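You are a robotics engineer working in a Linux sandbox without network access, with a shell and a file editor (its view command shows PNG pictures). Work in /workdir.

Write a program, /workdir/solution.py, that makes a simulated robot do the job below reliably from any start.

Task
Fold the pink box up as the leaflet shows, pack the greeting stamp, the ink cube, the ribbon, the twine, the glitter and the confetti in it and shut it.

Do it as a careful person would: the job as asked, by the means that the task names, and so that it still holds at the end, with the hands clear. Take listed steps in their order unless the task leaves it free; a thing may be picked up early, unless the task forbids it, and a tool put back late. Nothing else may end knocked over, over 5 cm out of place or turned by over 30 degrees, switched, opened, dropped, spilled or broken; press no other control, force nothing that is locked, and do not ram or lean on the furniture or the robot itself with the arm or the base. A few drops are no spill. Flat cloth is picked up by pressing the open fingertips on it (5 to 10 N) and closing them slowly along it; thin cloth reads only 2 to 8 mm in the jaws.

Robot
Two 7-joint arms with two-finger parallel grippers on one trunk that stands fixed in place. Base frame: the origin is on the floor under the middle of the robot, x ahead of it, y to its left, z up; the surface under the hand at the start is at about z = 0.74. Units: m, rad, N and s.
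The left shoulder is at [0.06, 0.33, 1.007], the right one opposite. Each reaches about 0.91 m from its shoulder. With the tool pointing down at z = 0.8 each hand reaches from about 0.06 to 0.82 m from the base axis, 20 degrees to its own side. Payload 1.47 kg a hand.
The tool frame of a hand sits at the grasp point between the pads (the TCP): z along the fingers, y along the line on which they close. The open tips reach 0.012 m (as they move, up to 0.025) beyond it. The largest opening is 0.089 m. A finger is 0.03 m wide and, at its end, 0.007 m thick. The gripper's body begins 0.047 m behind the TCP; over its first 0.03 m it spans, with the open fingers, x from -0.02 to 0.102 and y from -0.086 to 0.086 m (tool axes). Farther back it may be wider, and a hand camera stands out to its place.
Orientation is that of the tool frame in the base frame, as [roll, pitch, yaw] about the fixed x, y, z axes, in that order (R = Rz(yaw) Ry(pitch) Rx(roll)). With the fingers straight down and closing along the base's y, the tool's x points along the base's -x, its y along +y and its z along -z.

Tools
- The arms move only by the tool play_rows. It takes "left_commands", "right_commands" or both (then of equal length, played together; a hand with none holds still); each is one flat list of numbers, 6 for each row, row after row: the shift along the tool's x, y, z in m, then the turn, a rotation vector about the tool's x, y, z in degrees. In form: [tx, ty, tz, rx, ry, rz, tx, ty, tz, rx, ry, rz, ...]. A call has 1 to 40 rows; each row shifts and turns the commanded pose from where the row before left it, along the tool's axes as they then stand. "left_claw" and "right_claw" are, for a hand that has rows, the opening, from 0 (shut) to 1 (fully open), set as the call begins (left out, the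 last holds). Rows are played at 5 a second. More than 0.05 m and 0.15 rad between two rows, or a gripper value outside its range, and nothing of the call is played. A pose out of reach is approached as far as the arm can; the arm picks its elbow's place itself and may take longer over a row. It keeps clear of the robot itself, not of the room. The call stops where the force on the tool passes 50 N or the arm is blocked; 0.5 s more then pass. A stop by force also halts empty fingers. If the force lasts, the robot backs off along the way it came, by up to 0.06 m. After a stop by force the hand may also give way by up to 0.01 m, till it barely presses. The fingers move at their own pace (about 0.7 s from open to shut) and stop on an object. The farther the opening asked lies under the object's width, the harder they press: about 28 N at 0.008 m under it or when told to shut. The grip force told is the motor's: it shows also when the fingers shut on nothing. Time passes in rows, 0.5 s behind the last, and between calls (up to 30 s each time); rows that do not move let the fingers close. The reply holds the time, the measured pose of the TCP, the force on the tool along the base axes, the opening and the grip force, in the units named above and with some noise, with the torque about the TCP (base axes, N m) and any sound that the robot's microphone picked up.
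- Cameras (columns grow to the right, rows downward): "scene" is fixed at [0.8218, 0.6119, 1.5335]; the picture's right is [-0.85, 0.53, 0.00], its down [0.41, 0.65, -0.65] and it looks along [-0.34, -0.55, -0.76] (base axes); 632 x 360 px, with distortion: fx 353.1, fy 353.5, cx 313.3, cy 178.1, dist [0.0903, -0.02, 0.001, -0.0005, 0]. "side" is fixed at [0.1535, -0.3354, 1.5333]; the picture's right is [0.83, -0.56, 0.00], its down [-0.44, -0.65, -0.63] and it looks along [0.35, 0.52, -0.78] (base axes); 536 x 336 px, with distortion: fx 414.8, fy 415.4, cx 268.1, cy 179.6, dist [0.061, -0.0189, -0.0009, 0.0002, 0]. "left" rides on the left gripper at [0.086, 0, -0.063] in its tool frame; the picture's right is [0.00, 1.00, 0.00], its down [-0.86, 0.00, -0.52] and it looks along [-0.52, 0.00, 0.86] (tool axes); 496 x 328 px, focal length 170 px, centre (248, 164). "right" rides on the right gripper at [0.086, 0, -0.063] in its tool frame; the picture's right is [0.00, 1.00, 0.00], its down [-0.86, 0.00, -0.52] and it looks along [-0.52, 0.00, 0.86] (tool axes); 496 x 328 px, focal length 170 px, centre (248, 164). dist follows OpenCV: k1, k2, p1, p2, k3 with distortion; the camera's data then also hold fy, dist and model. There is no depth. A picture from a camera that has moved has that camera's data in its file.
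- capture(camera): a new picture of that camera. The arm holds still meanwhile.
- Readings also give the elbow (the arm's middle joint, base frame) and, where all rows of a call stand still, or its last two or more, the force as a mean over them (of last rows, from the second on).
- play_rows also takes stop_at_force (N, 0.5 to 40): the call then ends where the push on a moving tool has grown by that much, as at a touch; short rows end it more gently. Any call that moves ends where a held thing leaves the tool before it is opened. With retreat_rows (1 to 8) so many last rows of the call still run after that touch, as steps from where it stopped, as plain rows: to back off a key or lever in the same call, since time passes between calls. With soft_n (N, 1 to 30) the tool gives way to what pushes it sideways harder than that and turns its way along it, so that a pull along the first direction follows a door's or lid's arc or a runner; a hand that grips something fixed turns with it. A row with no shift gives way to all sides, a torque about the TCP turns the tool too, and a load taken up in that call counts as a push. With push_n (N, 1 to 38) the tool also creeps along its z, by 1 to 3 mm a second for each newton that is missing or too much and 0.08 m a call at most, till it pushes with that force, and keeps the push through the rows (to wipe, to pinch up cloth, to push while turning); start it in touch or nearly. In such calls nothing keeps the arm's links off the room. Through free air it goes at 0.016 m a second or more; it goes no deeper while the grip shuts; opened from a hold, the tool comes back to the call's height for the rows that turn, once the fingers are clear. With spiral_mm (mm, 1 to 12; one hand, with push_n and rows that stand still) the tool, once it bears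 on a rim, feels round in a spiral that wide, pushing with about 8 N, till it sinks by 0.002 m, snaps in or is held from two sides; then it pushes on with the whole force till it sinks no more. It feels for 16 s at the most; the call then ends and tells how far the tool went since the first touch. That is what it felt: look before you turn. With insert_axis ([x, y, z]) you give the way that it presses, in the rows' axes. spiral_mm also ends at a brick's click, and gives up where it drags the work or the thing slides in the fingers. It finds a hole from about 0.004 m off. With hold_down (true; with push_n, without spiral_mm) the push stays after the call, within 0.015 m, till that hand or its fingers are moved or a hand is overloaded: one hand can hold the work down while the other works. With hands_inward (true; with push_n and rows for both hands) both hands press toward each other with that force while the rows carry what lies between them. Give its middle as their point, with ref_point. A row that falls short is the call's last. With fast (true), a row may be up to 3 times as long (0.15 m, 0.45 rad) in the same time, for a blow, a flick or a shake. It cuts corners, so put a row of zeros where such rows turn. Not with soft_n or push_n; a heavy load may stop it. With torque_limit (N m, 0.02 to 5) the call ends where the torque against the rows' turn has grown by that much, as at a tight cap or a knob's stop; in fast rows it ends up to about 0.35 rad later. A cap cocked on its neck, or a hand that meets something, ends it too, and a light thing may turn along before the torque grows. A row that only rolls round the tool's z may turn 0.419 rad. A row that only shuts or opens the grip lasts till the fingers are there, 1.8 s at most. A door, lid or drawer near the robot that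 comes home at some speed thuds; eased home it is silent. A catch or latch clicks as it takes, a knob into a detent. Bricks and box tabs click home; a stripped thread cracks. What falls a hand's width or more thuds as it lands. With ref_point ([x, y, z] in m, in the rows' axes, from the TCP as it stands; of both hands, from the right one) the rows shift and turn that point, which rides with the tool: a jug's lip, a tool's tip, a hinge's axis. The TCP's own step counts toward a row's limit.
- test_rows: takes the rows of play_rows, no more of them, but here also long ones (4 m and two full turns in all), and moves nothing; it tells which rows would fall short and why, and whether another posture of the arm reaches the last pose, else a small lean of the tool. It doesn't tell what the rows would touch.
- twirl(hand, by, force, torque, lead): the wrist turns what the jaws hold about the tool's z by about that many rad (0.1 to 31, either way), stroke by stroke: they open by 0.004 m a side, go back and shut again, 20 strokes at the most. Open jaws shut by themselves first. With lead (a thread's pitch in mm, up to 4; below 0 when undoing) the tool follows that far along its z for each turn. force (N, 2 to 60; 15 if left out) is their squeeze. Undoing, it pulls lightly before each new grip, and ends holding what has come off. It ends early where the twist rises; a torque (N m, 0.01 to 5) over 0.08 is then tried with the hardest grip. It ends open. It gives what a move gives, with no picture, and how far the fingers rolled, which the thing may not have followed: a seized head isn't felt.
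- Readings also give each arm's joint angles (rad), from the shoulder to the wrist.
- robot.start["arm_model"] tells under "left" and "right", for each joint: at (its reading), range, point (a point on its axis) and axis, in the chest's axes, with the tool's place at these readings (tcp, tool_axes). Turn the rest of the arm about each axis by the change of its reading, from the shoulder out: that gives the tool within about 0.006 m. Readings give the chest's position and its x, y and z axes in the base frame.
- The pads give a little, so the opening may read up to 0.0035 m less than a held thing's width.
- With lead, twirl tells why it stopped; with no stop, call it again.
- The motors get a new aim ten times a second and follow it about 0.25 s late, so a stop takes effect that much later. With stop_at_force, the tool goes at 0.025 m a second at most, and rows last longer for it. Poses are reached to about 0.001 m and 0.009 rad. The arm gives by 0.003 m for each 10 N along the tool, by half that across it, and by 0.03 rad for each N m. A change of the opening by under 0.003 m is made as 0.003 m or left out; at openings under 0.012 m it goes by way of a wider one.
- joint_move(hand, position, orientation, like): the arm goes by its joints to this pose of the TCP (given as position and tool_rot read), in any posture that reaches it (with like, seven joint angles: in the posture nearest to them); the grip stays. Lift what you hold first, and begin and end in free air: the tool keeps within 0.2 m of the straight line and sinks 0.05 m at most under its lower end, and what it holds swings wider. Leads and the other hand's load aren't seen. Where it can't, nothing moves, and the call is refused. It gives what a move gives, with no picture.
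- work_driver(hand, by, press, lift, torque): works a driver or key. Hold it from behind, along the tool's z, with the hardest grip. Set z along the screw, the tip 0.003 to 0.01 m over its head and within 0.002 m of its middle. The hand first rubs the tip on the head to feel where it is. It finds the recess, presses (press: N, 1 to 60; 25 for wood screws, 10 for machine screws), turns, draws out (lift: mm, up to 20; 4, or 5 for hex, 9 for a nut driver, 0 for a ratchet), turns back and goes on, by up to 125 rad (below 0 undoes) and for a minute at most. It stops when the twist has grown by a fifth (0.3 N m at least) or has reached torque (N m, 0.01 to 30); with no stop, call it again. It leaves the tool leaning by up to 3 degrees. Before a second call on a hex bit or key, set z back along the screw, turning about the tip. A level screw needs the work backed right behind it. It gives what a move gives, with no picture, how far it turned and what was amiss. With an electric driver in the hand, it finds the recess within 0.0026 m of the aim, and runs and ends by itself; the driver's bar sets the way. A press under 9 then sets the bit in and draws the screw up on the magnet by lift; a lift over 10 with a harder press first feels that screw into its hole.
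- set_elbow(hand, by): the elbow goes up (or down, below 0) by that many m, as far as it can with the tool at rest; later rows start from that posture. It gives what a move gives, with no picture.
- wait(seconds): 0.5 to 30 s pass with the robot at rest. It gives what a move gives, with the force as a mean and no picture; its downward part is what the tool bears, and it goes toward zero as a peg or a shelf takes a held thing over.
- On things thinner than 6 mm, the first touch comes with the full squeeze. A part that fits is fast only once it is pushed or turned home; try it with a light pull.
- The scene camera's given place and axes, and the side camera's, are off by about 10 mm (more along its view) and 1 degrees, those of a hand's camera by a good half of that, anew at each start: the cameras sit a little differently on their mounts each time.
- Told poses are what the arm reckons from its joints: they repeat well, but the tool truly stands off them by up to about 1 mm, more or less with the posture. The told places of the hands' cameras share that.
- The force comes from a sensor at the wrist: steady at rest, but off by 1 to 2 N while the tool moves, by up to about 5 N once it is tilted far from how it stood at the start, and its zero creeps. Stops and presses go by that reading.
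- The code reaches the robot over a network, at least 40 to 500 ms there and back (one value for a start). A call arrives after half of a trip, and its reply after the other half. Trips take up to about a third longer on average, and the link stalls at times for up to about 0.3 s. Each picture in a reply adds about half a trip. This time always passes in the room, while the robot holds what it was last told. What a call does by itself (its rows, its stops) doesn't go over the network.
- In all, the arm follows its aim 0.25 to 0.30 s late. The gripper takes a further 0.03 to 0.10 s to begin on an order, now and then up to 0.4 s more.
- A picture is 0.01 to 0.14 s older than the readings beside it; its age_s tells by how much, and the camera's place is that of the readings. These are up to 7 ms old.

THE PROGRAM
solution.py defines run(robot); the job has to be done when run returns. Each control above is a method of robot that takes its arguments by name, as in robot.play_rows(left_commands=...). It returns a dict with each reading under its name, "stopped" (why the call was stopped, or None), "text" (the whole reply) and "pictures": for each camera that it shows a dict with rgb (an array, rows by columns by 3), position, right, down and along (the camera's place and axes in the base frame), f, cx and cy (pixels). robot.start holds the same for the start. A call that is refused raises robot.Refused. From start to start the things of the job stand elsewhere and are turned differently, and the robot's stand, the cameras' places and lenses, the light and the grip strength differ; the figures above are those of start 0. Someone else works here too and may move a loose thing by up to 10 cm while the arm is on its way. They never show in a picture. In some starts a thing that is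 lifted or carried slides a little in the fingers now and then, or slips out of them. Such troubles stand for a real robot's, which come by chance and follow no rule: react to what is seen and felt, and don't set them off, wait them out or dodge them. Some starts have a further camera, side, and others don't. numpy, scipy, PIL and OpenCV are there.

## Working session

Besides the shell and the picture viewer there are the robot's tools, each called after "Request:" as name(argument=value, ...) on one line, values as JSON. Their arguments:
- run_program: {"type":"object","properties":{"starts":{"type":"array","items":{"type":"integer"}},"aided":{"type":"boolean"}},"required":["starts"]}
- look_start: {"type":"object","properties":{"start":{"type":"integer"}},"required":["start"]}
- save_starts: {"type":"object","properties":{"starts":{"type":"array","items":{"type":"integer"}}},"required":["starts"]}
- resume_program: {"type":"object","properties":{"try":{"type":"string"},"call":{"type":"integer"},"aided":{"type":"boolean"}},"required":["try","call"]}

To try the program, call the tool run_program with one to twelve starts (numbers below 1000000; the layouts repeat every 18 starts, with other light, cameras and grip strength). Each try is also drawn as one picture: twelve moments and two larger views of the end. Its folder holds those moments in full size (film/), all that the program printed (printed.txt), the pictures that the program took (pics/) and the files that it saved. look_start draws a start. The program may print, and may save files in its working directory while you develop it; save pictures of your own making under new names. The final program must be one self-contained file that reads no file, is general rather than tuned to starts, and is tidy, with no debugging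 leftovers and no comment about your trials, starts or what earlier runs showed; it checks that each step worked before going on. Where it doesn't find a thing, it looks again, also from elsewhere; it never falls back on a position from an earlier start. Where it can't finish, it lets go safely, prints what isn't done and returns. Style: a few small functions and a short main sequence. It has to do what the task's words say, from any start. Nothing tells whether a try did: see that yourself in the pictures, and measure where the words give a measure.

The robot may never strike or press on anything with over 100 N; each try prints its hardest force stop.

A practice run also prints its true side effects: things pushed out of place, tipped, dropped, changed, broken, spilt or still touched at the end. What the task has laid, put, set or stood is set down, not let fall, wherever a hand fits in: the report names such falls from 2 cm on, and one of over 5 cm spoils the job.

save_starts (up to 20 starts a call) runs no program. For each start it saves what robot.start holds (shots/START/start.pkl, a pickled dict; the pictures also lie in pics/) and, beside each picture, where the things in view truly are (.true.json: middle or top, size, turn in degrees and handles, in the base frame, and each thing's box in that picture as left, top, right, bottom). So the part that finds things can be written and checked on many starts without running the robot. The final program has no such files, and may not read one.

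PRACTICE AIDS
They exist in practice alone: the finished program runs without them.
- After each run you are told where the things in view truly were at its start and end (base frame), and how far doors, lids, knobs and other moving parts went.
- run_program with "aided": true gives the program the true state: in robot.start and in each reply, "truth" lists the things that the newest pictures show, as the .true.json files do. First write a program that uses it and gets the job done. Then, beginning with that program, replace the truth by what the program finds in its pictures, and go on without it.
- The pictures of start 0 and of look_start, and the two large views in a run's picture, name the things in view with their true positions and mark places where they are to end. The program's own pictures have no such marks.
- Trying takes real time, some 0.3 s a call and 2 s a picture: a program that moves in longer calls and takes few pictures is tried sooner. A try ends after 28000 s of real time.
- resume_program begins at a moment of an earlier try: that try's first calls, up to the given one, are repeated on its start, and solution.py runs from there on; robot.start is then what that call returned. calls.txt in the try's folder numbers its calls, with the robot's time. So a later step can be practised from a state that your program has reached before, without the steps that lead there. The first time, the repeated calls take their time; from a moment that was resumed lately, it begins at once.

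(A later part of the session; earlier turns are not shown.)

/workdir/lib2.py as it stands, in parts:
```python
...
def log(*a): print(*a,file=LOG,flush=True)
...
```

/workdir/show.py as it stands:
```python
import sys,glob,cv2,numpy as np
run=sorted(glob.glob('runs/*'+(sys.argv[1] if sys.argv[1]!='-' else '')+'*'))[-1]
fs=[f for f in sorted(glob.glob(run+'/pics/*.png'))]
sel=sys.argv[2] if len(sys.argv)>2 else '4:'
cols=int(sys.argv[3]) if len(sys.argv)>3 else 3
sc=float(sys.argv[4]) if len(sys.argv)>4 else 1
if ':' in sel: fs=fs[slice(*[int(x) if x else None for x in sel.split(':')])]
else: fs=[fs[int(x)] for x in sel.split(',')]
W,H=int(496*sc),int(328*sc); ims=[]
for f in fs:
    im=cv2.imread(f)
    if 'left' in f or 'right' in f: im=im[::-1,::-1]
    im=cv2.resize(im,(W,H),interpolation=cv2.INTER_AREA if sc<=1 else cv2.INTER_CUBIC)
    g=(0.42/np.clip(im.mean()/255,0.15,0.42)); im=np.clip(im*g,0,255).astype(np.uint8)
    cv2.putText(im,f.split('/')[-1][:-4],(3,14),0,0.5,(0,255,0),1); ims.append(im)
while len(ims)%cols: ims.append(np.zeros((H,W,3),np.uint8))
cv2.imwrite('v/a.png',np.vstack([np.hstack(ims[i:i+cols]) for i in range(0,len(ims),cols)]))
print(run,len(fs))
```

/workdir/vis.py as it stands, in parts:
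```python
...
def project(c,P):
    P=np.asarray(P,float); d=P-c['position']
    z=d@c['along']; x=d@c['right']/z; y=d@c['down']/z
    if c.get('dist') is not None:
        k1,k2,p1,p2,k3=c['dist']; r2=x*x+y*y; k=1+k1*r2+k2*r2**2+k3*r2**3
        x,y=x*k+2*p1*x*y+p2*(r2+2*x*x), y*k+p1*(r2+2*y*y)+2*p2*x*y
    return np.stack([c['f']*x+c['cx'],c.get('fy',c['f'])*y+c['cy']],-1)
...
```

Request:
run_program(starts=[0,1,2,3,4,5,6,7,8])

```text
start 0: the program ran to its end; ended at 16 s after 14 calls; force stops 0; side effects: none; picture: runs/037_start0/film.png
truly, at the start (base frame, m): pink box middle [0.427, 0.223, 0.741], turned -42.0 degrees; greeting stamp middle [0.494, -0.064, 0.757], turned -89.0 degrees; pink box inside top [0.428, 0.224, 0.743], turned -42.0 degrees; ink cube middle [0.491, -0.154, 0.757], turned -103.0 degrees; ribbon middle [0.671, -0.08, 0.757], turned -104.0 degrees; twine middle [0.663, -0.172, 0.757], turned -86.0 degrees; glitter middle [0.582, -0.069, 0.757], turned -88.0 degrees; confetti middle [0.573, -0.16, 0.757], turned -102.0 degrees; project board middle [0.579, -0.117, 0.744], turned -95.0 degrees; pink box front wall middle [0.367, 0.155, 0.741], turned to -0.0 degrees (shut 90.0, open 0.0); pink box wall top middle [0.349, 0.135, 0.741], turned to -0.0 degrees (shut 90.0, open 0.0); pink box back wall middle [0.487, 0.29, 0.741], turned to -0.0 degrees (shut 90.0, open 0.0); pink box inner wall middle [0.331, 0.116, 0.741], turned to -0.0 degrees (shut 90.0, open 0.0); pink box right side middle [0.52, 0.14, 0.741], turned to 0.0 degrees (shut 90.0, open 0.0); pink box left side middle [0.333, 0.306, 0.741], turned to 0.0 degrees (shut 90.0, open 0.0); pink box right front ear middle [0.459, 0.071, 0.741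], turned to -0.0 degrees (shut 90.0, open 0.0)
truly, at the end (base frame, m): pink box middle [0.427, 0.223, 0.741], turned -42.0 degrees; greeting stamp middle [0.494, -0.064, 0.757], turned -89.0 degrees; pink box inside top [0.428, 0.224, 0.743], turned -42.0 degrees; ink cube middle [0.491, -0.154, 0.757], turned -103.0 degrees; ribbon middle [0.671, -0.08, 0.757], turned -104.0 degrees; twine middle [0.663, -0.172, 0.757], turned -86.0 degrees; glitter middle [0.582, -0.069, 0.757], turned -88.0 degrees; confetti middle [0.573, -0.16, 0.757], turned -102.0 degrees; pink box right front ear middle [0.459, 0.071, 0.741], turned to -0.0 degrees (shut 90.0, open 0.0); pink box right side middle [0.52, 0.14, 0.741], turned to 0.0 degrees (shut 90.0, open 0.0); pink box front wall middle [0.367, 0.155, 0.741], turned to -0.0 degrees (shut 90.0, open 0.0); pink box wall top middle [0.349, 0.135, 0.741], turned to -0.0 degrees (shut 90.0, open 0.0); pink box inner wall middle [0.331, 0.116, 0.741], turned to -0.0 degrees (shut 90.0, open 0.0); pink box right back ear middle [0.58, 0.207, 0.741], turned to 0.0 degrees (shut 90.0, open 0.0); project board middle [0.579, -0.117, 0.744], turned -95.0 degrees; pink box back wall middle [0.487, 0.29, 0.741], turned to -0.0 degrees (shut 90.0, open 0.0)
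truly, parts that move: pink box front wall turns from 90 (shut) to 0 (open) degrees: -0 at the start, -0 to -0 on the way, -0 at the end; pink box wall top turns from 90 (shut) to 0 (open) degrees: -0 at the start, -0 to -0 on the way, -0 at the end; pink box back wall turns from 90 (shut) to 0 (open) degrees: -0 at the start, -0 to -0 on the way, -0 at the end; pink box inner wall turns from 90 (shut) to 0 (open) degrees: -0 at the start, -0 to -0 on the way, -0 at the end; pink box right side turns from 90 (shut) to 0 (open) degrees: 0 at the start, 0 to 0 on the way, 0 at the end; pink box left side turns from 90 (shut) to 0 (open) degrees: 0 at the start, 0 to 0 on the way, 0 at the end; pink box right front ear turns from 90 (shut) to 0 (open) degrees: -0 at the start, -0 to -0 on the way, -0 at the end; pink box left back ear turns from 90 (shut) to 0 (open) degrees: 0 at the start, 0 to 0 on the way, 0 at the end

start 1: the program ran to its end; ended at 18 s after 14 calls; force stops 0; side effects: none; picture: runs/037_start1/film.png
truly, at the start (base frame, m): pink box middle [0.462, 0.108, 0.741], turned -55.0 degrees; greeting stamp middle [0.461, -0.142, 0.757], turned 174.0 degrees; pink box inside top [0.463, 0.109, 0.743], turned -55.0 degrees; ink cube middle [0.372, -0.127, 0.757], turned 160.0 degrees; ribbon middle [0.422, -0.315, 0.757], turned 159.0 degrees; twine middle [0.332, -0.296, 0.757], turned 177.0 degrees; glitter middle [0.445, -0.228, 0.757], turned 175.0 degrees; confetti middle [0.355, -0.208, 0.757], turned 161.0 degrees; pink box right side middle [0.533, 0.005, 0.741], turned to 0.0 degrees (shut 90.0, open 0.0); pink box front wall middle [0.387, 0.056, 0.741], turned to -0.0 degrees (shut 90.0, open 0.0); pink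 box right front ear middle [0.457, -0.048, 0.741], turned to -0.0 degrees (shut 90.0, open 0.0); pink box wall top middle [0.365, 0.041, 0.741], turned to -0.0 degrees (shut 90.0, open 0.0); pink box inner wall middle [0.344, 0.026, 0.741], turned to -0.0 degrees (shut 90.0, open 0.0); pink box right back ear middle [0.607, 0.056, 0.741], turned to 0.0 degrees (shut 90.0, open 0.0); pink box back wall middle [0.536, 0.159, 0.741], turned to -0.0 degrees (shut 90.0, open 0.0); pink box left side middle [0.39, 0.211, 0.741], turned to 0.0 degrees (shut 90.0, open 0.0)
truly, at the end (base frame, m): pink box middle [0.462, 0.108, 0.741], turned -55.0 degrees; greeting stamp middle [0.461, -0.142, 0.757], turned 174.0 degrees; pink box inside top [0.463, 0.109, 0.743], turned -55.0 degrees; ink cube middle [0.372, -0.127, 0.757], turned 160.0 degrees; ribbon middle [0.422, -0.315, 0.757], turned 159.0 degrees; twine middle [0.332, -0.296, 0.757], turned 177.0 degrees; glitter middle [0.445, -0.228, 0.757], turned 175.0 degrees; confetti middle [0.355, -0.208, 0.757], turned 161.0 degrees; pink box right side middle [0.533, 0.005, 0.741], turned to 0.0 degrees (shut 90.0, open 0.0); pink box front wall middle [0.387, 0.056, 0.741], turned to -0.0 degrees (shut 90.0, open 0.0); pink box right front ear middle [0.457, -0.048, 0.741], turned to -0.0 degrees (shut 90.0, open 0.0); pink box back wall middle [0.536, 0.159, 0.741], turned to -0.0 degrees (shut 90.0, open 0.0); pink box wall top middle [0.365, 0.041, 0.741], turned to -0.0 degrees (shut 90.0, open 0.0); pink box right back ear middle [0.607, 0.056, 0.741], turned to 0.0 degrees (shut 90.0, open 0.0); pink box inner wall middle [0.344, 0.026, 0.741], turned to -0.0 degrees (shut 90.0, open 0.0); pink box left side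 middle [0.39, 0.211, 0.741], turned to 0.0 degrees (shut 90.0, open 0.0)
truly, parts that move: pink box right side turns from 90 (shut) to 0 (open) degrees: 0 at the start, 0 to 0 on the way, 0 at the end; pink box front wall turns from 90 (shut) to 0 (open) degrees: -0 at the start, -0 to -0 on the way, -0 at the end; pink box right front ear turns from 90 (shut) to 0 (open) degrees: -0 at the start, -0 to -0 on the way, -0 at the end; pink box wall top turns from 90 (shut) to 0 (open) degrees: -0 at the start, -0 to -0 on the way, -0 at the end; pink box inner wall turns from 90 (shut) to 0 (open) degrees: -0 at the start, -0 to -0 on the way, -0 at the end; pink box right back ear turns from 90 (shut) to 0 (open) degrees: 0 at the start, 0 to 0 on the way, 0 at the end; pink box back wall turns from 90 (shut) to 0 (open) degrees: -0 at the start, -0 to -0 on the way, -0 at the end; pink box left side turns from 90 (shut) to 0 (open) degrees: 0 at the start, 0 to 0 on the way, 0 at the end

start 2: the program ran to its end; ended at 13 s after 14 calls; force stops 0; side effects: none; picture: runs/037_start2/film.png
truly, at the start (base frame, m): pink box middle [0.522, 0.199, 0.741], turned -72.0 degrees; greeting stamp middle [0.741, -0.166, 0.757], turned 83.0 degrees; pink box inside top [0.523, 0.199, 0.743], turned -72.0 degrees; ink cube middle [0.756, -0.077, 0.757], turned 69.0 degrees; ribbon middle [0.567, -0.125, 0.757], turned 68.0 degrees; twine middle [0.589, -0.036, 0.757], turned 86.0 degrees; glitter middle [0.654, -0.149, 0.757], turned 84.0 degrees; confetti middle [0.675, -0.059, 0.757], turned 70.0 degrees; pink box front wall middle [0.436, 0.171, 0.741], turned to -0.0 degrees (shut 90.0, open 0.0); pink box wall top middle [0.41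, 0.163, 0.741], turned to -0.0 degrees (shut 90.0, open 0.0); pink box inner wall middle [0.385, 0.154, 0.741], turned to -0.0 degrees (shut 90.0, open 0.0); pink box right front ear middle [0.473, 0.051, 0.741], turned to -0.0 degrees (shut 90.0, open 0.0); pink box right side middle [0.561, 0.08, 0.741], turned to 0.0 degrees (shut 90.0, open 0.0); pink box left front ear middle [0.395, 0.289, 0.741], turned to -0.0 degrees (shut 90.0, open 0.0); pink box back wall middle [0.608, 0.227, 0.741], turned to -0.0 degrees (shut 90.0, open 0.0); pink box left side middle [0.483, 0.318, 0.741], turned to 0.0 degrees (shut 90.0, open 0.0)
truly, at the end (base frame, m): pink box middle [0.522, 0.199, 0.741], turned -72.0 degrees; greeting stamp middle [0.741, -0.166, 0.757], turned 83.0 degrees; pink box inside top [0.523, 0.199, 0.743], turned -72.0 degrees; ink cube middle [0.756, -0.077, 0.757], turned 69.0 degrees; ribbon middle [0.567, -0.125, 0.757], turned 68.0 degrees; twine middle [0.589, -0.036, 0.757], turned 86.0 degrees; glitter middle [0.654, -0.149, 0.757], turned 84.0 degrees; confetti middle [0.675, -0.059, 0.757], turned 70.0 degrees; pink box right front ear middle [0.473, 0.051, 0.741], turned to -0.0 degrees (shut 90.0, open 0.0); pink box right side middle [0.561, 0.08, 0.741], turned to 0.0 degrees (shut 90.0, open 0.0); pink box front wall middle [0.436, 0.171, 0.741], turned to -0.0 degrees (shut 90.0, open 0.0); pink box wall top middle [0.41, 0.163, 0.741], turned to -0.0 degrees (shut 90.0, open 0.0); pink box inner wall middle [0.385, 0.154, 0.741], turned to -0.0 degrees (shut 90.0, open 0.0); pink box right back ear middle [0.646, 0.108, 0.741], turned to 0.0 degrees (shut 90.0, open 0.0); pink box back wall middle [0.608, 0.227, 0.741], turned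 to -0.0 degrees (shut 90.0, open 0.0); project board middle [0.663, -0.102, 0.744], turned 77.0 degrees
truly, parts that move: pink box front wall turns from 90 (shut) to 0 (open) degrees: -0 at the start, -0 to -0 on the way, -0 at the end; pink box wall top turns from 90 (shut) to 0 (open) degrees: -0 at the start, -0 to -0 on the way, -0 at the end; pink box inner wall turns from 90 (shut) to 0 (open) degrees: -0 at the start, -0 to -0 on the way, -0 at the end; pink box right front ear turns from 90 (shut) to 0 (open) degrees: -0 at the start, -0 to -0 on the way, -0 at the end; pink box right side turns from 90 (shut) to 0 (open) degrees: 0 at the start, 0 to 0 on the way, 0 at the end; pink box left front ear turns from 90 (shut) to 0 (open) degrees: -0 at the start, -0 to -0 on the way, -0 at the end; pink box back wall turns from 90 (shut) to 0 (open) degrees: -0 at the start, -0 to -0 on the way, -0 at the end; pink box left side turns from 90 (shut) to 0 (open) degrees: 0 at the start, 0 to 0 on the way, 0 at the end

start 3: the program ran to its end; ended at 14 s after 14 calls; force stops 0; side effects: none; picture: runs/037_start3/film.png
truly, at the start (base frame, m): pink box middle [0.541, 0.283, 0.741], turned 10.0 degrees; greeting stamp middle [0.625, -0.111, 0.757], turned 116.0 degrees; pink box inside top [0.54, 0.285, 0.743], turned 10.0 degrees; ink cube middle [0.59, -0.028, 0.757], turned 102.0 degrees; ribbon middle [0.457, -0.171, 0.757], turned 101.0 degrees; twine middle [0.426, -0.084, 0.757], turned 119.0 degrees; glitter middle [0.543, -0.143, 0.757], turned 117.0 degrees; confetti middle [0.512, -0.057, 0.757], turned 103.0 degrees; project board middle [0.525, -0.099, 0.744], turned 110.0 degrees; pink box left front ear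 middle [0.434, 0.17, 0.741], turned to -0.0 degrees (shut 90.0, open 0.0); pink box left side middle [0.418, 0.261, 0.741], turned to 0.0 degrees (shut 90.0, open 0.0); pink box front wall middle [0.557, 0.194, 0.741], turned to -0.0 degrees (shut 90.0, open 0.0); pink box wall top middle [0.562, 0.168, 0.741], turned to -0.0 degrees (shut 90.0, open 0.0); pink box inner wall middle [0.566, 0.142, 0.741], turned to -0.0 degrees (shut 90.0, open 0.0); pink box left back ear middle [0.402, 0.349, 0.741], turned to 0.0 degrees (shut 90.0, open 0.0); pink box back wall middle [0.525, 0.372, 0.741], turned to -0.0 degrees (shut 90.0, open 0.0)
truly, at the end (base frame, m): pink box middle [0.541, 0.283, 0.741], turned 10.0 degrees; greeting stamp middle [0.625, -0.111, 0.757], turned 116.0 degrees; pink box inside top [0.54, 0.285, 0.743], turned 10.0 degrees; ink cube middle [0.59, -0.028, 0.757], turned 102.0 degrees; ribbon middle [0.457, -0.171, 0.757], turned 101.0 degrees; twine middle [0.426, -0.084, 0.757], turned 119.0 degrees; glitter middle [0.543, -0.143, 0.757], turned 117.0 degrees; confetti middle [0.512, -0.057, 0.757], turned 103.0 degrees; pink box left front ear middle [0.434, 0.17, 0.741], turned to -0.0 degrees (shut 90.0, open 0.0); pink box inner wall middle [0.566, 0.142, 0.741], turned to -0.0 degrees (shut 90.0, open 0.0); pink box wall top middle [0.562, 0.168, 0.741], turned to -0.0 degrees (shut 90.0, open 0.0); pink box front wall middle [0.557, 0.194, 0.741], turned to -0.0 degrees (shut 90.0, open 0.0); project board middle [0.525, -0.099, 0.744], turned 110.0 degrees; pink box left side middle [0.418, 0.261, 0.741], turned to 0.0 degrees (shut 90.0, open 0.0); pink box back wall middle [0.525, 0.372, 0.741], turned to -0.0 degrees (shut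 90.0, open 0.0); pink box lid middle [0.51, 0.456, 0.741], turned to -0.0 degrees (shut 90.0, open 0.0)
truly, parts that move: pink box left front ear turns from 90 (shut) to 0 (open) degrees: -0 at the start, -0 to -0 on the way, -0 at the end; pink box left side turns from 90 (shut) to 0 (open) degrees: 0 at the start, 0 to 0 on the way, 0 at the end; pink box front wall turns from 90 (shut) to 0 (open) degrees: -0 at the start, -0 to -0 on the way, -0 at the end; pink box wall top turns from 90 (shut) to 0 (open) degrees: -0 at the start, -0 to -0 on the way, -0 at the end; pink box inner wall turns from 90 (shut) to 0 (open) degrees: -0 at the start, -0 to -0 on the way, -0 at the end; pink box left back ear turns from 90 (shut) to 0 (open) degrees: 0 at the start, 0 to 0 on the way, 0 at the end; pink box back wall turns from 90 (shut) to 0 (open) degrees: -0 at the start, -0 to -0 on the way, -0 at the end; pink box left lid wing turns from 90 (shut) to 0 (open) degrees: 0 at the start, 0 to 0 on the way, 0 at the end

start 4: the program ran to its end; ended at 15 s after 14 calls; force stops 0; side effects: none; picture: runs/037_start4/film.png
truly, at the start (base frame, m): pink box middle [0.463, 0.192, 0.741], turned -88.0 degrees; greeting stamp middle [0.482, -0.355, 0.757], turned 9.0 degrees; pink box inside top [0.465, 0.192, 0.743], turned -88.0 degrees; ink cube middle [0.571, -0.346, 0.757], turned -5.0 degrees; ribbon middle [0.472, -0.178, 0.757], turned -6.0 degrees; twine middle [0.564, -0.173, 0.757], turned 12.0 degrees; glitter middle [0.474, -0.268, 0.757], turned 10.0 degrees; confetti middle [0.566, -0.263, 0.757], turned -4.0 degrees; pink box right front ear middle [0.375, 0.064, 0.741], turned to -0.0 degrees (shut 90.0, open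 0.0); pink box right side middle [0.468, 0.067, 0.741], turned to 0.0 degrees (shut 90.0, open 0.0); pink box front wall middle [0.373, 0.189, 0.741], turned to -0.0 degrees (shut 90.0, open 0.0); pink box wall top middle [0.346, 0.188, 0.741], turned to -0.0 degrees (shut 90.0, open 0.0); pink box inner wall middle [0.32, 0.187, 0.741], turned to -0.0 degrees (shut 90.0, open 0.0); project board middle [0.522, -0.263, 0.744], turned 3.0 degrees; pink box right back ear middle [0.557, 0.07, 0.741], turned to 0.0 degrees (shut 90.0, open 0.0); pink box back wall middle [0.554, 0.195, 0.741], turned to -0.0 degrees (shut 90.0, open 0.0)
truly, at the end (base frame, m): pink box middle [0.463, 0.192, 0.741], turned -88.0 degrees; greeting stamp middle [0.482, -0.355, 0.757], turned 9.0 degrees; pink box inside top [0.465, 0.192, 0.743], turned -88.0 degrees; ink cube middle [0.571, -0.346, 0.757], turned -5.0 degrees; ribbon middle [0.472, -0.178, 0.757], turned -6.0 degrees; twine middle [0.564, -0.173, 0.757], turned 12.0 degrees; glitter middle [0.474, -0.268, 0.757], turned 10.0 degrees; confetti middle [0.566, -0.263, 0.757], turned -4.0 degrees; pink box right side middle [0.468, 0.067, 0.741], turned to 0.0 degrees (shut 90.0, open 0.0); pink box right back ear middle [0.557, 0.07, 0.741], turned to 0.0 degrees (shut 90.0, open 0.0); pink box right front ear middle [0.375, 0.064, 0.741], turned to -0.0 degrees (shut 90.0, open 0.0); pink box back wall middle [0.554, 0.195, 0.741], turned to -0.0 degrees (shut 90.0, open 0.0); pink box right lid wing middle [0.645, 0.084, 0.741], turned to 0.0 degrees (shut 90.0, open 0.0); pink box front wall middle [0.373, 0.189, 0.741], turned to -0.0 degrees (shut 90.0, open 0.0); pink box wall top middle [0.346, 0.188, 0.741],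 turned to -0.0 degrees (shut 90.0, open 0.0); pink box inner wall middle [0.32, 0.187, 0.741], turned to -0.0 degrees (shut 90.0, open 0.0)
truly, parts that move: pink box right front ear turns from 90 (shut) to 0 (open) degrees: -0 at the start, -0 to -0 on the way, -0 at the end; pink box right side turns from 90 (shut) to 0 (open) degrees: 0 at the start, 0 to 0 on the way, 0 at the end; pink box front wall turns from 90 (shut) to 0 (open) degrees: -0 at the start, -0 to -0 on the way, -0 at the end; pink box wall top turns from 90 (shut) to 0 (open) degrees: -0 at the start, -0 to -0 on the way, -0 at the end; pink box inner wall turns from 90 (shut) to 0 (open) degrees: -0 at the start, -0 to -0 on the way, -0 at the end; pink box right back ear turns from 90 (shut) to 0 (open) degrees: 0 at the start, 0 to 0 on the way, 0 at the end; pink box back wall turns from 90 (shut) to 0 (open) degrees: -0 at the start, -0 to -0 on the way, -0 at the end; pink box left front ear turns from 90 (shut) to 0 (open) degrees: -0 at the start, -0 to -0 on the way, -0 at the end

start 5: the program ran to its end; ended at 22 s after 14 calls; force stops 0; side effects: none; picture: runs/037_start5/film.png
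truly, at the start (base frame, m): pink box middle [0.544, 0.278, 0.741], turned -25.0 degrees; greeting stamp middle [0.493, -0.037, 0.757], turned -56.0 degrees; pink box inside top [0.545, 0.28, 0.743], turned -25.0 degrees; ink cube middle [0.539, -0.114, 0.757], turned -70.0 degrees; ribbon middle [0.65, 0.046, 0.757], turned -71.0 degrees; twine middle [0.693, -0.035, 0.757], turned -53.0 degrees; glitter middle [0.569, 0.007, 0.757], turned -55.0 degrees; confetti middle [0.612, -0.075, 0.757], turned -69.0 degrees; pink box back wall middle [0.583, 0.36, 0.741], turned to -0.0 degrees (shut 90.0, open 0.0); pink box lid middle [0.62, 0.436, 0.741], turned to -0.0 degrees (shut 90.0, open 0.0); pink box left back ear middle [0.47, 0.413, 0.741], turned to 0.0 degrees (shut 90.0, open 0.0); pink box right back ear middle [0.696, 0.305, 0.741], turned to 0.0 degrees (shut 90.0, open 0.0); pink box left side middle [0.431, 0.332, 0.741], turned to 0.0 degrees (shut 90.0, open 0.0); pink box right side middle [0.657, 0.224, 0.741], turned to 0.0 degrees (shut 90.0, open 0.0); pink box left lid wing middle [0.517, 0.488, 0.741], turned to 0.0 degrees (shut 90.0, open 0.0); pink box right lid wing middle [0.724, 0.39, 0.741], turned to 0.0 degrees (shut 90.0, open 0.0)
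truly, at the end (base frame, m): pink box middle [0.544, 0.278, 0.741], turned -25.0 degrees; greeting stamp middle [0.493, -0.037, 0.757], turned -56.0 degrees; pink box inside top [0.545, 0.28, 0.743], turned -25.0 degrees; ink cube middle [0.539, -0.114, 0.757], turned -70.0 degrees; ribbon middle [0.65, 0.046, 0.757], turned -71.0 degrees; twine middle [0.693, -0.035, 0.757], turned -53.0 degrees; glitter middle [0.569, 0.007, 0.757], turned -55.0 degrees; confetti middle [0.612, -0.075, 0.757], turned -69.0 degrees; pink box inner wall middle [0.483, 0.149, 0.741], turned to -0.0 degrees (shut 90.0, open 0.0); pink box wall top middle [0.494, 0.172, 0.741], turned to -0.0 degrees (shut 90.0, open 0.0); pink box front wall middle [0.505, 0.197, 0.741], turned to -0.0 degrees (shut 90.0, open 0.0); project board middle [0.593, -0.035, 0.744], turned -62.0 degrees; pink box right front ear middle [0.617, 0.141, 0.741], turned to -0.0 degrees (shut 90.0, open 0.0); pink box left front ear middle [0.392, 0.248, 0.741], turned to -0.0 degrees (shut 90.0, open 0.0); pink box right side middle [0.657, 0.224, 0.741], turned to 0.0 degrees (shut 90.0, open 0.0); pink box left back ear middle [0.47, 0.413, 0.741], turned to 0.0 degrees (shut 90.0, open 0.0)
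truly, parts that move: pink box back wall turns from 90 (shut) to 0 (open) degrees: -0 at the start, -0 to -0 on the way, -0 at the end; pink box lid turns from 90 (shut) to 0 (open) degrees: -0 at the start, -0 to -0 on the way, -0 at the end; pink box left back ear turns from 90 (shut) to 0 (open) degrees: 0 at the start, 0 to 0 on the way, 0 at the end; pink box right back ear turns from 90 (shut) to 0 (open) degrees: 0 at the start, 0 to 0 on the way, 0 at the end; pink box left side turns from 90 (shut) to 0 (open) degrees: 0 at the start, 0 to 0 on the way, 0 at the end; pink box right side turns from 90 (shut) to 0 (open) degrees: 0 at the start, 0 to 0 on the way, 0 at the end; pink box left lid wing turns from 90 (shut) to 0 (open) degrees: 0 at the start, 0 to 0 on the way, 0 at the end; pink box right lid wing turns from 90 (shut) to 0 (open) degrees: 0 at the start, 0 to 0 on the way, 0 at the end

start 6: the program ran to its end; ended at 20 s after 14 calls; force stops 0; side effects: none; picture: runs/037_start6/film.png
truly, at the start (base frame, m): pink box middle [0.6, 0.201, 0.741], turned -50.0 degrees; greeting stamp middle [0.483, -0.137, 0.757], turned -57.0 degrees; pink box inside top [0.601, 0.202, 0.743], turned -50.0 degrees; ink cube middle [0.528, -0.215, 0.757], turned -71.0 degrees; ribbon middle [0.642, -0.057, 0.757], turned -72.0 degrees; twine middle [0.683, -0.139, 0.757], turned -54.0 degrees; glitter middle [0.56, -0.095, 0.757], turned -56.0 degrees; confetti middle [0.602, -0.177, 0.757], turned -70.0 degrees; pink box left front ear middle [0.449, 0.238, 0.741], turned to -0.0 degrees (shut 90.0, open 0.0); pink box left side middle [0.52, 0.297, 0.741], turned to 0.0 degrees (shut 90.0, open 0.0); pink box front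 wall middle [0.53, 0.143, 0.741], turned to -0.0 degrees (shut 90.0, open 0.0); pink box wall top middle [0.51, 0.126, 0.741], turned to -0.0 degrees (shut 90.0, open 0.0); pink box inner wall middle [0.489, 0.109, 0.741], turned to -0.0 degrees (shut 90.0, open 0.0); pink box left back ear middle [0.59, 0.354, 0.741], turned to 0.0 degrees (shut 90.0, open 0.0); pink box back wall middle [0.67, 0.258, 0.741], turned to -0.0 degrees (shut 90.0, open 0.0); pink box right front ear middle [0.608, 0.045, 0.741], turned to -0.0 degrees (shut 90.0, open 0.0)
truly, at the end (base frame, m): pink box middle [0.6, 0.201, 0.741], turned -50.0 degrees; greeting stamp middle [0.483, -0.137, 0.757], turned -57.0 degrees; pink box inside top [0.601, 0.202, 0.743], turned -50.0 degrees; ink cube middle [0.528, -0.215, 0.757], turned -71.0 degrees; ribbon middle [0.642, -0.057, 0.757], turned -72.0 degrees; twine middle [0.683, -0.139, 0.757], turned -54.0 degrees; glitter middle [0.56, -0.095, 0.757], turned -56.0 degrees; confetti middle [0.602, -0.177, 0.757], turned -70.0 degrees; pink box inner wall middle [0.489, 0.109, 0.741], turned to -0.0 degrees (shut 90.0, open 0.0); pink box wall top middle [0.51, 0.126, 0.741], turned to -0.0 degrees (shut 90.0, open 0.0); pink box front wall middle [0.53, 0.143, 0.741], turned to -0.0 degrees (shut 90.0, open 0.0); pink box right front ear middle [0.608, 0.045, 0.741], turned to -0.0 degrees (shut 90.0, open 0.0); pink box left front ear middle [0.449, 0.238, 0.741], turned to -0.0 degrees (shut 90.0, open 0.0); pink box right side middle [0.68, 0.104, 0.741], turned to 0.0 degrees (shut 90.0, open 0.0); project board middle [0.584, -0.137, 0.744], turned -63.0 degrees; pink box left side middle [0.52, 0.297, 0.741], turned to 0.0 degrees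 (shut 90.0, open 0.0)
truly, parts that move: pink box left front ear turns from 90 (shut) to 0 (open) degrees: -0 at the start, -0 to -0 on the way, -0 at the end; pink box left side turns from 90 (shut) to 0 (open) degrees: 0 at the start, 0 to 0 on the way, 0 at the end; pink box front wall turns from 90 (shut) to 0 (open) degrees: -0 at the start, -0 to -0 on the way, -0 at the end; pink box wall top turns from 90 (shut) to 0 (open) degrees: -0 at the start, -0 to -0 on the way, -0 at the end; pink box inner wall turns from 90 (shut) to 0 (open) degrees: -0 at the start, -0 to -0 on the way, -0 at the end; pink box left back ear turns from 90 (shut) to 0 (open) degrees: 0 at the start, 0 to 0 on the way, 0 at the end; pink box back wall turns from 90 (shut) to 0 (open) degrees: -0 at the start, -0 to -0 on the way, -0 at the end; pink box right front ear turns from 90 (shut) to 0 (open) degrees: -0 at the start, -0 to -0 on the way, -0 at the end

start 7: the program ran to its end; ended at 20 s after 14 calls; force stops 0; side effects: none; picture: runs/037_start7/film.png
truly, at the start (base frame, m): pink box middle [0.485, 0.143, 0.741], turned -83.0 degrees; greeting stamp middle [0.683, -0.261, 0.757], turned 129.0 degrees; pink box inside top [0.487, 0.143, 0.743], turned -83.0 degrees; ink cube middle [0.629, -0.188, 0.757], turned 115.0 degrees; ribbon middle [0.533, -0.358, 0.757], turned 114.0 degrees; twine middle [0.483, -0.281, 0.757], turned 132.0 degrees; glitter middle [0.611, -0.311, 0.757], turned 130.0 degrees; confetti middle [0.56, -0.234, 0.757], turned 116.0 degrees; pink box front wall middle [0.396, 0.131, 0.741], turned to -0.0 degrees (shut 90.0, open 0.0); pink box right side middle [0.502, 0.019, 0.741], turned to 0.0 degrees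 (shut 90.0, open 0.0); pink box wall top middle [0.369, 0.128, 0.741], turned to -0.0 degrees (shut 90.0, open 0.0); pink box right front ear middle [0.41, 0.007, 0.741], turned to -0.0 degrees (shut 90.0, open 0.0); pink box inner wall middle [0.343, 0.124, 0.741], turned to -0.0 degrees (shut 90.0, open 0.0); pink box back wall middle [0.575, 0.154, 0.741], turned to -0.0 degrees (shut 90.0, open 0.0); pink box right back ear middle [0.591, 0.03, 0.741], turned to 0.0 degrees (shut 90.0, open 0.0); pink box left side middle [0.469, 0.267, 0.741], turned to 0.0 degrees (shut 90.0, open 0.0)
truly, at the end (base frame, m): pink box middle [0.485, 0.143, 0.741], turned -83.0 degrees; greeting stamp middle [0.683, -0.261, 0.757], turned 129.0 degrees; pink box inside top [0.487, 0.143, 0.743], turned -83.0 degrees; ink cube middle [0.629, -0.188, 0.757], turned 115.0 degrees; ribbon middle [0.533, -0.358, 0.757], turned 114.0 degrees; twine middle [0.483, -0.281, 0.757], turned 132.0 degrees; glitter middle [0.611, -0.311, 0.757], turned 130.0 degrees; confetti middle [0.56, -0.234, 0.757], turned 116.0 degrees; pink box right side middle [0.502, 0.019, 0.741], turned to 0.0 degrees (shut 90.0, open 0.0); pink box right front ear middle [0.41, 0.007, 0.741], turned to -0.0 degrees (shut 90.0, open 0.0); pink box front wall middle [0.396, 0.131, 0.741], turned to -0.0 degrees (shut 90.0, open 0.0); pink box right back ear middle [0.591, 0.03, 0.741], turned to 0.0 degrees (shut 90.0, open 0.0); pink box wall top middle [0.369, 0.128, 0.741], turned to -0.0 degrees (shut 90.0, open 0.0); pink box back wall middle [0.575, 0.154, 0.741], turned to -0.0 degrees (shut 90.0, open 0.0); pink box inner wall middle [0.343, 0.124, 0.741], turned to -0.0 degrees (shut 90.0, open 0.0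); pink box right lid wing middle [0.677, 0.052, 0.741], turned to 0.0 degrees (shut 90.0, open 0.0)
truly, parts that move: pink box front wall turns from 90 (shut) to 0 (open) degrees: -0 at the start, -0 to -0 on the way, -0 at the end; pink box right side turns from 90 (shut) to 0 (open) degrees: 0 at the start, 0 to 0 on the way, 0 at the end; pink box wall top turns from 90 (shut) to 0 (open) degrees: -0 at the start, -0 to -0 on the way, -0 at the end; pink box right front ear turns from 90 (shut) to 0 (open) degrees: -0 at the start, -0 to -0 on the way, -0 at the end; pink box inner wall turns from 90 (shut) to 0 (open) degrees: -0 at the start, -0 to -0 on the way, -0 at the end; pink box back wall turns from 90 (shut) to 0 (open) degrees: -0 at the start, -0 to -0 on the way, -0 at the end; pink box right back ear turns from 90 (shut) to 0 (open) degrees: 0 at the start, 0 to 0 on the way, 0 at the end; pink box left side turns from 90 (shut) to 0 (open) degrees: 0 at the start, 0 to 0 on the way, 0 at the end

start 8: the program ran to its end; ended at 18 s after 14 calls; force stops 0; side effects: none; picture: runs/037_start8/film.png
truly, at the start (base frame, m): pink box middle [0.4, 0.178, 0.741], turned -58.0 degrees; greeting stamp middle [0.503, -0.306, 0.757], turned 75.0 degrees; pink box inside top [0.401, 0.179, 0.743], turned -58.0 degrees; ink cube middle [0.53, -0.22, 0.757], turned 61.0 degrees; ribbon middle [0.336, -0.242, 0.757], turned 60.0 degrees; twine middle [0.369, -0.156, 0.757], turned 79.0 degrees; glitter middle [0.419, -0.277, 0.757], turned 76.0 degrees; confetti middle [0.452, -0.191, 0.757], turned 63.0 degrees; pink box right side middle [0.466, 0.072, 0.741], turned to 0.0 degrees (shut 90.0, open 0.0); pink box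 right front ear middle [0.387, 0.023, 0.741], turned to -0.0 degrees (shut 90.0, open 0.0); pink box right back ear middle [0.542, 0.119, 0.741], turned to 0.0 degrees (shut 90.0, open 0.0); pink box front wall middle [0.323, 0.131, 0.741], turned to -0.0 degrees (shut 90.0, open 0.0); project board middle [0.435, -0.232, 0.744], turned 69.0 degrees; pink box wall top middle [0.3, 0.117, 0.741], turned to -0.0 degrees (shut 90.0, open 0.0); pink box inner wall middle [0.278, 0.103, 0.741], turned to -0.0 degrees (shut 90.0, open 0.0); pink box back wall middle [0.477, 0.226, 0.741], turned to -0.0 degrees (shut 90.0, open 0.0)
truly, at the end (base frame, m): pink box middle [0.4, 0.178, 0.741], turned -58.0 degrees; greeting stamp middle [0.503, -0.306, 0.757], turned 75.0 degrees; pink box inside top [0.401, 0.179, 0.743], turned -58.0 degrees; ink cube middle [0.53, -0.22, 0.757], turned 61.0 degrees; ribbon middle [0.336, -0.242, 0.757], turned 60.0 degrees; twine middle [0.369, -0.156, 0.757], turned 79.0 degrees; glitter middle [0.419, -0.277, 0.757], turned 76.0 degrees; confetti middle [0.452, -0.191, 0.757], turned 63.0 degrees; pink box right side middle [0.466, 0.072, 0.741], turned to 0.0 degrees (shut 90.0, open 0.0); pink box right back ear middle [0.542, 0.119, 0.741], turned to 0.0 degrees (shut 90.0, open 0.0); pink box right front ear middle [0.387, 0.023, 0.741], turned to -0.0 degrees (shut 90.0, open 0.0); pink box back wall middle [0.477, 0.226, 0.741], turned to -0.0 degrees (shut 90.0, open 0.0); pink box front wall middle [0.323, 0.131, 0.741], turned to -0.0 degrees (shut 90.0, open 0.0); pink box right lid wing middle [0.611, 0.174, 0.741], turned to 0.0 degrees (shut 90.0, open 0.0); pink box wall top middle [0.3, 0.117, 0.741], turned to -0.0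 degrees (shut 90.0, open 0.0); pink box inner wall middle [0.278, 0.103, 0.741], turned to -0.0 degrees (shut 90.0, open 0.0)
truly, parts that move: pink box right side turns from 90 (shut) to 0 (open) degrees: 0 at the start, 0 to 0 on the way, 0 at the end; pink box right front ear turns from 90 (shut) to 0 (open) degrees: -0 at the start, -0 to -0 on the way, -0 at the end; pink box right back ear turns from 90 (shut) to 0 (open) degrees: 0 at the start, 0 to 0 on the way, 0 at the end; pink box front wall turns from 90 (shut) to 0 (open) degrees: -0 at the start, -0 to -0 on the way, -0 at the end; pink box wall top turns from 90 (shut) to 0 (open) degrees: -0 at the start, -0 to -0 on the way, -0 at the end; pink box inner wall turns from 90 (shut) to 0 (open) degrees: -0 at the start, -0 to -0 on the way, -0 at the end; pink box back wall turns from 90 (shut) to 0 (open) degrees: -0 at the start, -0 to -0 on the way, -0 at the end; pink box left back ear turns from 90 (shut) to 0 (open) degrees: 0 at the start, 0 to 0 on the way, 0 at the end
```

```bash
cd /workdir; ls runs/037_start6/pics | tr '\n' ' '; cat runs/037_start6/pics/005_left.json 2>/dev/null | head -c 600; python3 show.py 037_start6 4: 3 0.9
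```

```text
000_left.json 000_left.png 000_right.json 000_right.png 000_scene.json 000_scene.png 000_side.json 000_side.png 004_left.json 004_left.png 005_right.json 005_right.png 006_scene.json 006_scene.png 008_left.json 008_left.png 009_right.json 009_right.png 012_left.json 012_left.png 013_right.json 013_right.png 015_left.json 015_left.png 016_right.json 016_right.png runs/037_start6 9
```

View /workdir/v/a.png

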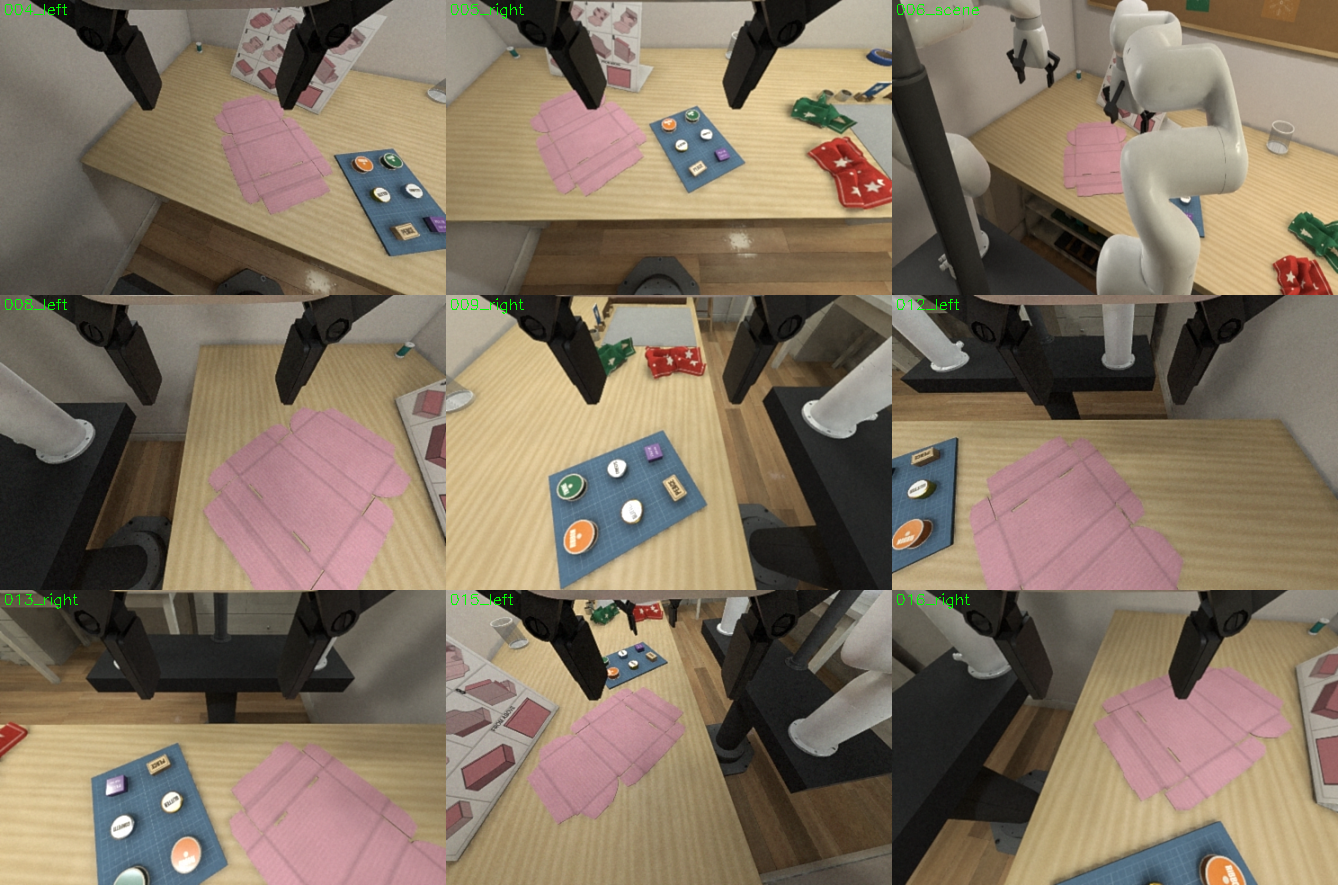

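```bash
cd /workdir
cat > t2.py <<'E'
import json,pickle,glob,numpy as np,cv2
from vis import *
np.set_printoptions(precision=2,suppress=True,linewidth=200)
L=[(.427,.223,-42),(.462,.108,-55),(.522,.199,-72),(.541,.283,10),(.463,.192,-88),(.544,.278,-25),(.6,.201,-50),(.485,.143,-83),(.4,.178,-58),(.427,.138,-10),(.386,.184,-96),(.514,.093,-75),(.608,.21,14),(.572,.28,41),(.537,.252,-15),(.464,.157,-107),(.478,.109,98),(.546,.185,4)]
if __name__=='__main__':
  for n in list(range(18))+[22,40,58,76,94,112,130,148]:
    x,y,a=L[n%18]; a=np.radians(a); ex=np.array([np.cos(a),np.sin(a),0]); ey=np.array([-np.sin(a),np.cos(a),0]); o=np.array([x,y,.743]); s=''
    st=pickle.load(open(f'shots/{n}/start.pkl','rb'))
    for cam in ('left','right','scene'):
        c=dict(st['pictures'][cam]); c={k:(np.array(v) if isinstance(v,list) else v) for k,v in c.items()}
        f=cv2.GaussianBlur(c['rgb'].astype(np.float32),(0,0),0.8)+4; p=np.log(f[...,0]*f[...,2]/f[...,1]**2); v=f.max(2)
        def S(P):
            uv=project(c,P).round().astype(int); ok=(uv[:,0]>=0)&(uv[:,1]>=0)&(uv[:,0]<p.shape[1])&(uv[:,1]<p.shape[0]); uv=uv[ok]; uv=uv[v[uv[:,1],uv[:,0]]>55]
            return (np.percentile(p[uv[:,1],uv[:,0]],[25,50,75]) if len(uv)>20 else np.zeros(3)),np.median(v[uv[:,1],uv[:,0]]) if len(uv) else 0
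        r=np.random.default_rng(0); u=r.uniform(-.085,.085,600); w=r.uniform(-.14,.22,600)
        A,va=S(o+u[:,None]*ex+w[:,None]*ey); t=r.uniform(0,6.28,600)
        B,vb=S(o+.045*ey+.2*np.cos(t)[:,None]*ex+.27*np.sin(t)[:,None]*ey)
        s+=' | %.2f(%.2f) %.2f(%.2f) v%3d'%(A[1],A[2]-A[0],B[1],B[2]-B[0],vb)
        if cam!='scene': s+=' f%3d'%np.median(v[290:310,150:170])
    print('%3d'%n,s,c['rgb'].shape[:2],st['pictures']['left']['rgb'].shape[:2],round(st['pictures']['left']['f']),'side' in st['pictures'])
  print({k:v for k,v in st['pictures']['scene'].items() if k!='rgb'},{k:v for k,v in st['pictures']['left'].items() if k!='rgb'},list(st))
E
python3 t2.py
```

```text
  0  | 0.40(0.01) -0.12(0.02) v185 f 45 | 0.36(0.01) -0.18(0.02) v166 f 63 | 0.33(0.01) -0.20(0.02) v136 (360, 632) (328, 496) 170 True
  1  | 0.32(0.03) -0.18(0.04) v154 f133 | 0.32(0.03) -0.18(0.10) v159 f161 | 0.30(0.03) -0.19(0.03) v171 (360, 632) (328, 496) 170 True
  2  | 0.35(0.02) -0.15(0.04) v150 f 99 | 0.31(0.02) -0.21(0.04) v155 f167 | 0.31(0.02) -0.18(0.05) v193 (360, 632) (328, 496) 170 True
  3  | 0.31(0.01) -0.19(0.04) v203 f201 | 0.48(0.01) -0.02(0.02) v208 f126 | 0.35(0.01) -0.14(0.44) v172 (360, 632) (328, 496) 170 True
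  4  | 0.37(0.02) -0.14(0.03) v174 f140 | 0.36(0.02) -0.16(0.02) v170 f179 | 0.36(0.02) -0.13(0.02) v188 (360, 632) (328, 496) 170 True
  5  | 0.41(0.02) -0.11(0.02) v148 f156 | 0.41(0.01) -0.13(0.02) v143 f 85 | 0.45(0.03) -0.08(0.02) v130 (360, 632) (328, 496) 170 True
  6  | 0.34(0.02) -0.16(0.03) v170 f 35 | 0.33(0.01) -0.17(0.03) v162 f 38 | 0.34(0.01) -0.15(0.03) v182 (360, 632) (328, 496) 170 True
  7  | 0.31(0.02) -0.20(0.03) v176 f170 | 0.33(0.02) -0.19(0.02) v172 f185 | 0.30(0.34) -0.18(0.14) v189 (360, 632) (328, 496) 170 True
  8  | 0.36(0.02) -0.18(0.03) v108 f110 | 0.32(0.02) -0.20(0.01) v162 f178 | 0.35(0.01) -0.16(0.02) v166 (360, 632) (328, 496) 170 True
  9  | 0.35(0.02) -0.14(0.03) v201 f218 | 0.33(0.02) -0.15(0.02) v231 f 64 | 0.36(0.02) -0.12(0.10) v208 (360, 632) (328, 496) 170 True
 10  | 0.40(0.01) -0.10(0.02) v220 f240 | 0.34(0.02) -0.17(0.02) v204 f 35 | 0.37(0.03) -0.13(0.14) v186 (360, 632) (328, 496) 170 True
 11  | 0.36(0.03) -0.17(0.04) v144 f154 | 0.34(0.03) -0.20(0.03) v141 f154 | 0.34(0.04) -0.18(0.04) v140 (360, 632) (328, 496) 170 True
 12  | 0.29(0.02) -0.23(0.04) v150 f 43 | 0.33(0.02) -0.19(0.04) v170 f198 | 0.33(0.01) -0.18(0.05) v149 (360, 632) (328, 496) 170 True
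 13  | 0.32(0.01) -0.19(0.03) v178 f223 | 0.00(0.00) -0.19(0.01) v193 f 88 | 0.35(0.01) -0.15(0.03) v196 (360, 632) (328, 496) 170 True
 14  | 0.35(0.01) -0.15(0.03) v198 f188 | 0.35(0.01) -0.15(0.02) v188 f184 | 0.32(0.01) -0.16(0.05) v204 (360, 632) (328, 496) 170 True
 15  | 0.30(0.02) -0.21(0.03) v126 f148 | 0.31(0.02) -0.20(0.04) v150 f 40 | 0.30(0.02) -0.08(0.15) v159 (360, 632) (328, 496) 170 True
 16  | 0.30(0.01) -0.19(0.03) v178 f143 | 0.32(0.01) -0.17(0.07) v185 f141 | 0.32(0.01) -0.17(0.07) v161 (360, 632) (328, 496) 170 True
 17  | 0.32(0.01) -0.19(0.02) v159 f 38 | 0.39(0.02) -0.11(0.04) v193 f200 | 0.37(0.02) -0.12(0.07) v154 (360, 632) (328, 496) 170 True
 22  | 0.32(0.02) -0.17(0.03) v192 f171 | 0.31(0.01) -0.19(0.02) v168 f178 | 0.33(0.01) -0.16(0.03) v174 (360, 632) (328, 496) 170 True
 40  | 0.24(0.10) -0.20(0.02) v184 f163 | 0.21(0.18) -0.19(0.04) v205 f226 | 0.32(0.04) -0.17(0.02) v155 (360, 632) (328, 496) 170 True
 58  | 0.31(0.01) -0.19(0.03) v166 f195 | 0.30(0.01) -0.19(0.03) v213 f210 | 0.34(0.01) -0.15(0.02) v185 (360, 632) (328, 496) 170 True
 76  | 0.33(0.02) -0.17(0.03) v185 f 47 | 0.32(0.01) -0.19(0.04) v174 f126 | 0.31(0.02) -0.19(0.03) v187 (360, 632) (328, 496) 170 True
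 94  | 0.36(0.02) -0.15(0.03) v169 f191 | 0.38(0.02) -0.14(0.03) v193 f197 | 0.34(0.03) -0.17(0.06) v146 (360, 632) (328, 496) 170 True
112  | 0.33(0.01) -0.15(0.04) v208 f255 | 0.32(0.01) -0.17(0.02) v220 f195 | 0.31(0.32) -0.02(0.15) v196 (360, 632) (328, 496) 170 True
130  | 0.38(0.01) -0.13(0.03) v150 f170 | 0.40(0.01) -0.11(0.03) v184 f158 | 0.40(0.01) -0.09(0.05) v187 (360, 632) (328, 496) 170 True
148  | 0.28(0.03) -0.24(0.03) v165 f192 | 0.32(0.02) -0.20(0.02) v168 f137 | 0.31(0.03) -0.20(0.14) v152 (360, 632) (328, 496) 170 True
{'position': array([-0.13, -0.9 ,  2.16]), 'right': array([ 0.81, -0.59,  0.  ]), 'down': array([-0.46, -0.63, -0.62]), 'along': array([ 0.37,  0.51, -0.78]), 'f': 477.7, 'cx': 313.3, 'cy': 178.1, 'fy': 478.2, 'dist': array([ 0.09, -0.02,  0.  , -0.  ,  0.  ]), 'model': 'radial', 'age_s': 0.098} {'position': array([0.36, 0.11, 1.12]), 'right': array([-0.,  1.,  0.]), 'down': array([0.86, 0.  , 0.52]), 'along': array([ 0.52,  0.  , -0.86]), 'f': 170.5, 'cx': 248.0, 'cy': 164.0, 'age_s': 0.039} ['stopped', 'text', 'time_s', 'left_position', 'left_tool_rot', 'left_force', 'left_torque', 'left_grip_width', 'left_finger_force', 'left_joint angles', 'left_elbow', 'right_position', 'right_tool_rot', 'right_force', 'right_torque', 'right_grip_width', 'right_finger_force', 'right_joint angles', 'right_elbow', 'chest position', 'chest axes', 'pictures', 'arm_model']
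```

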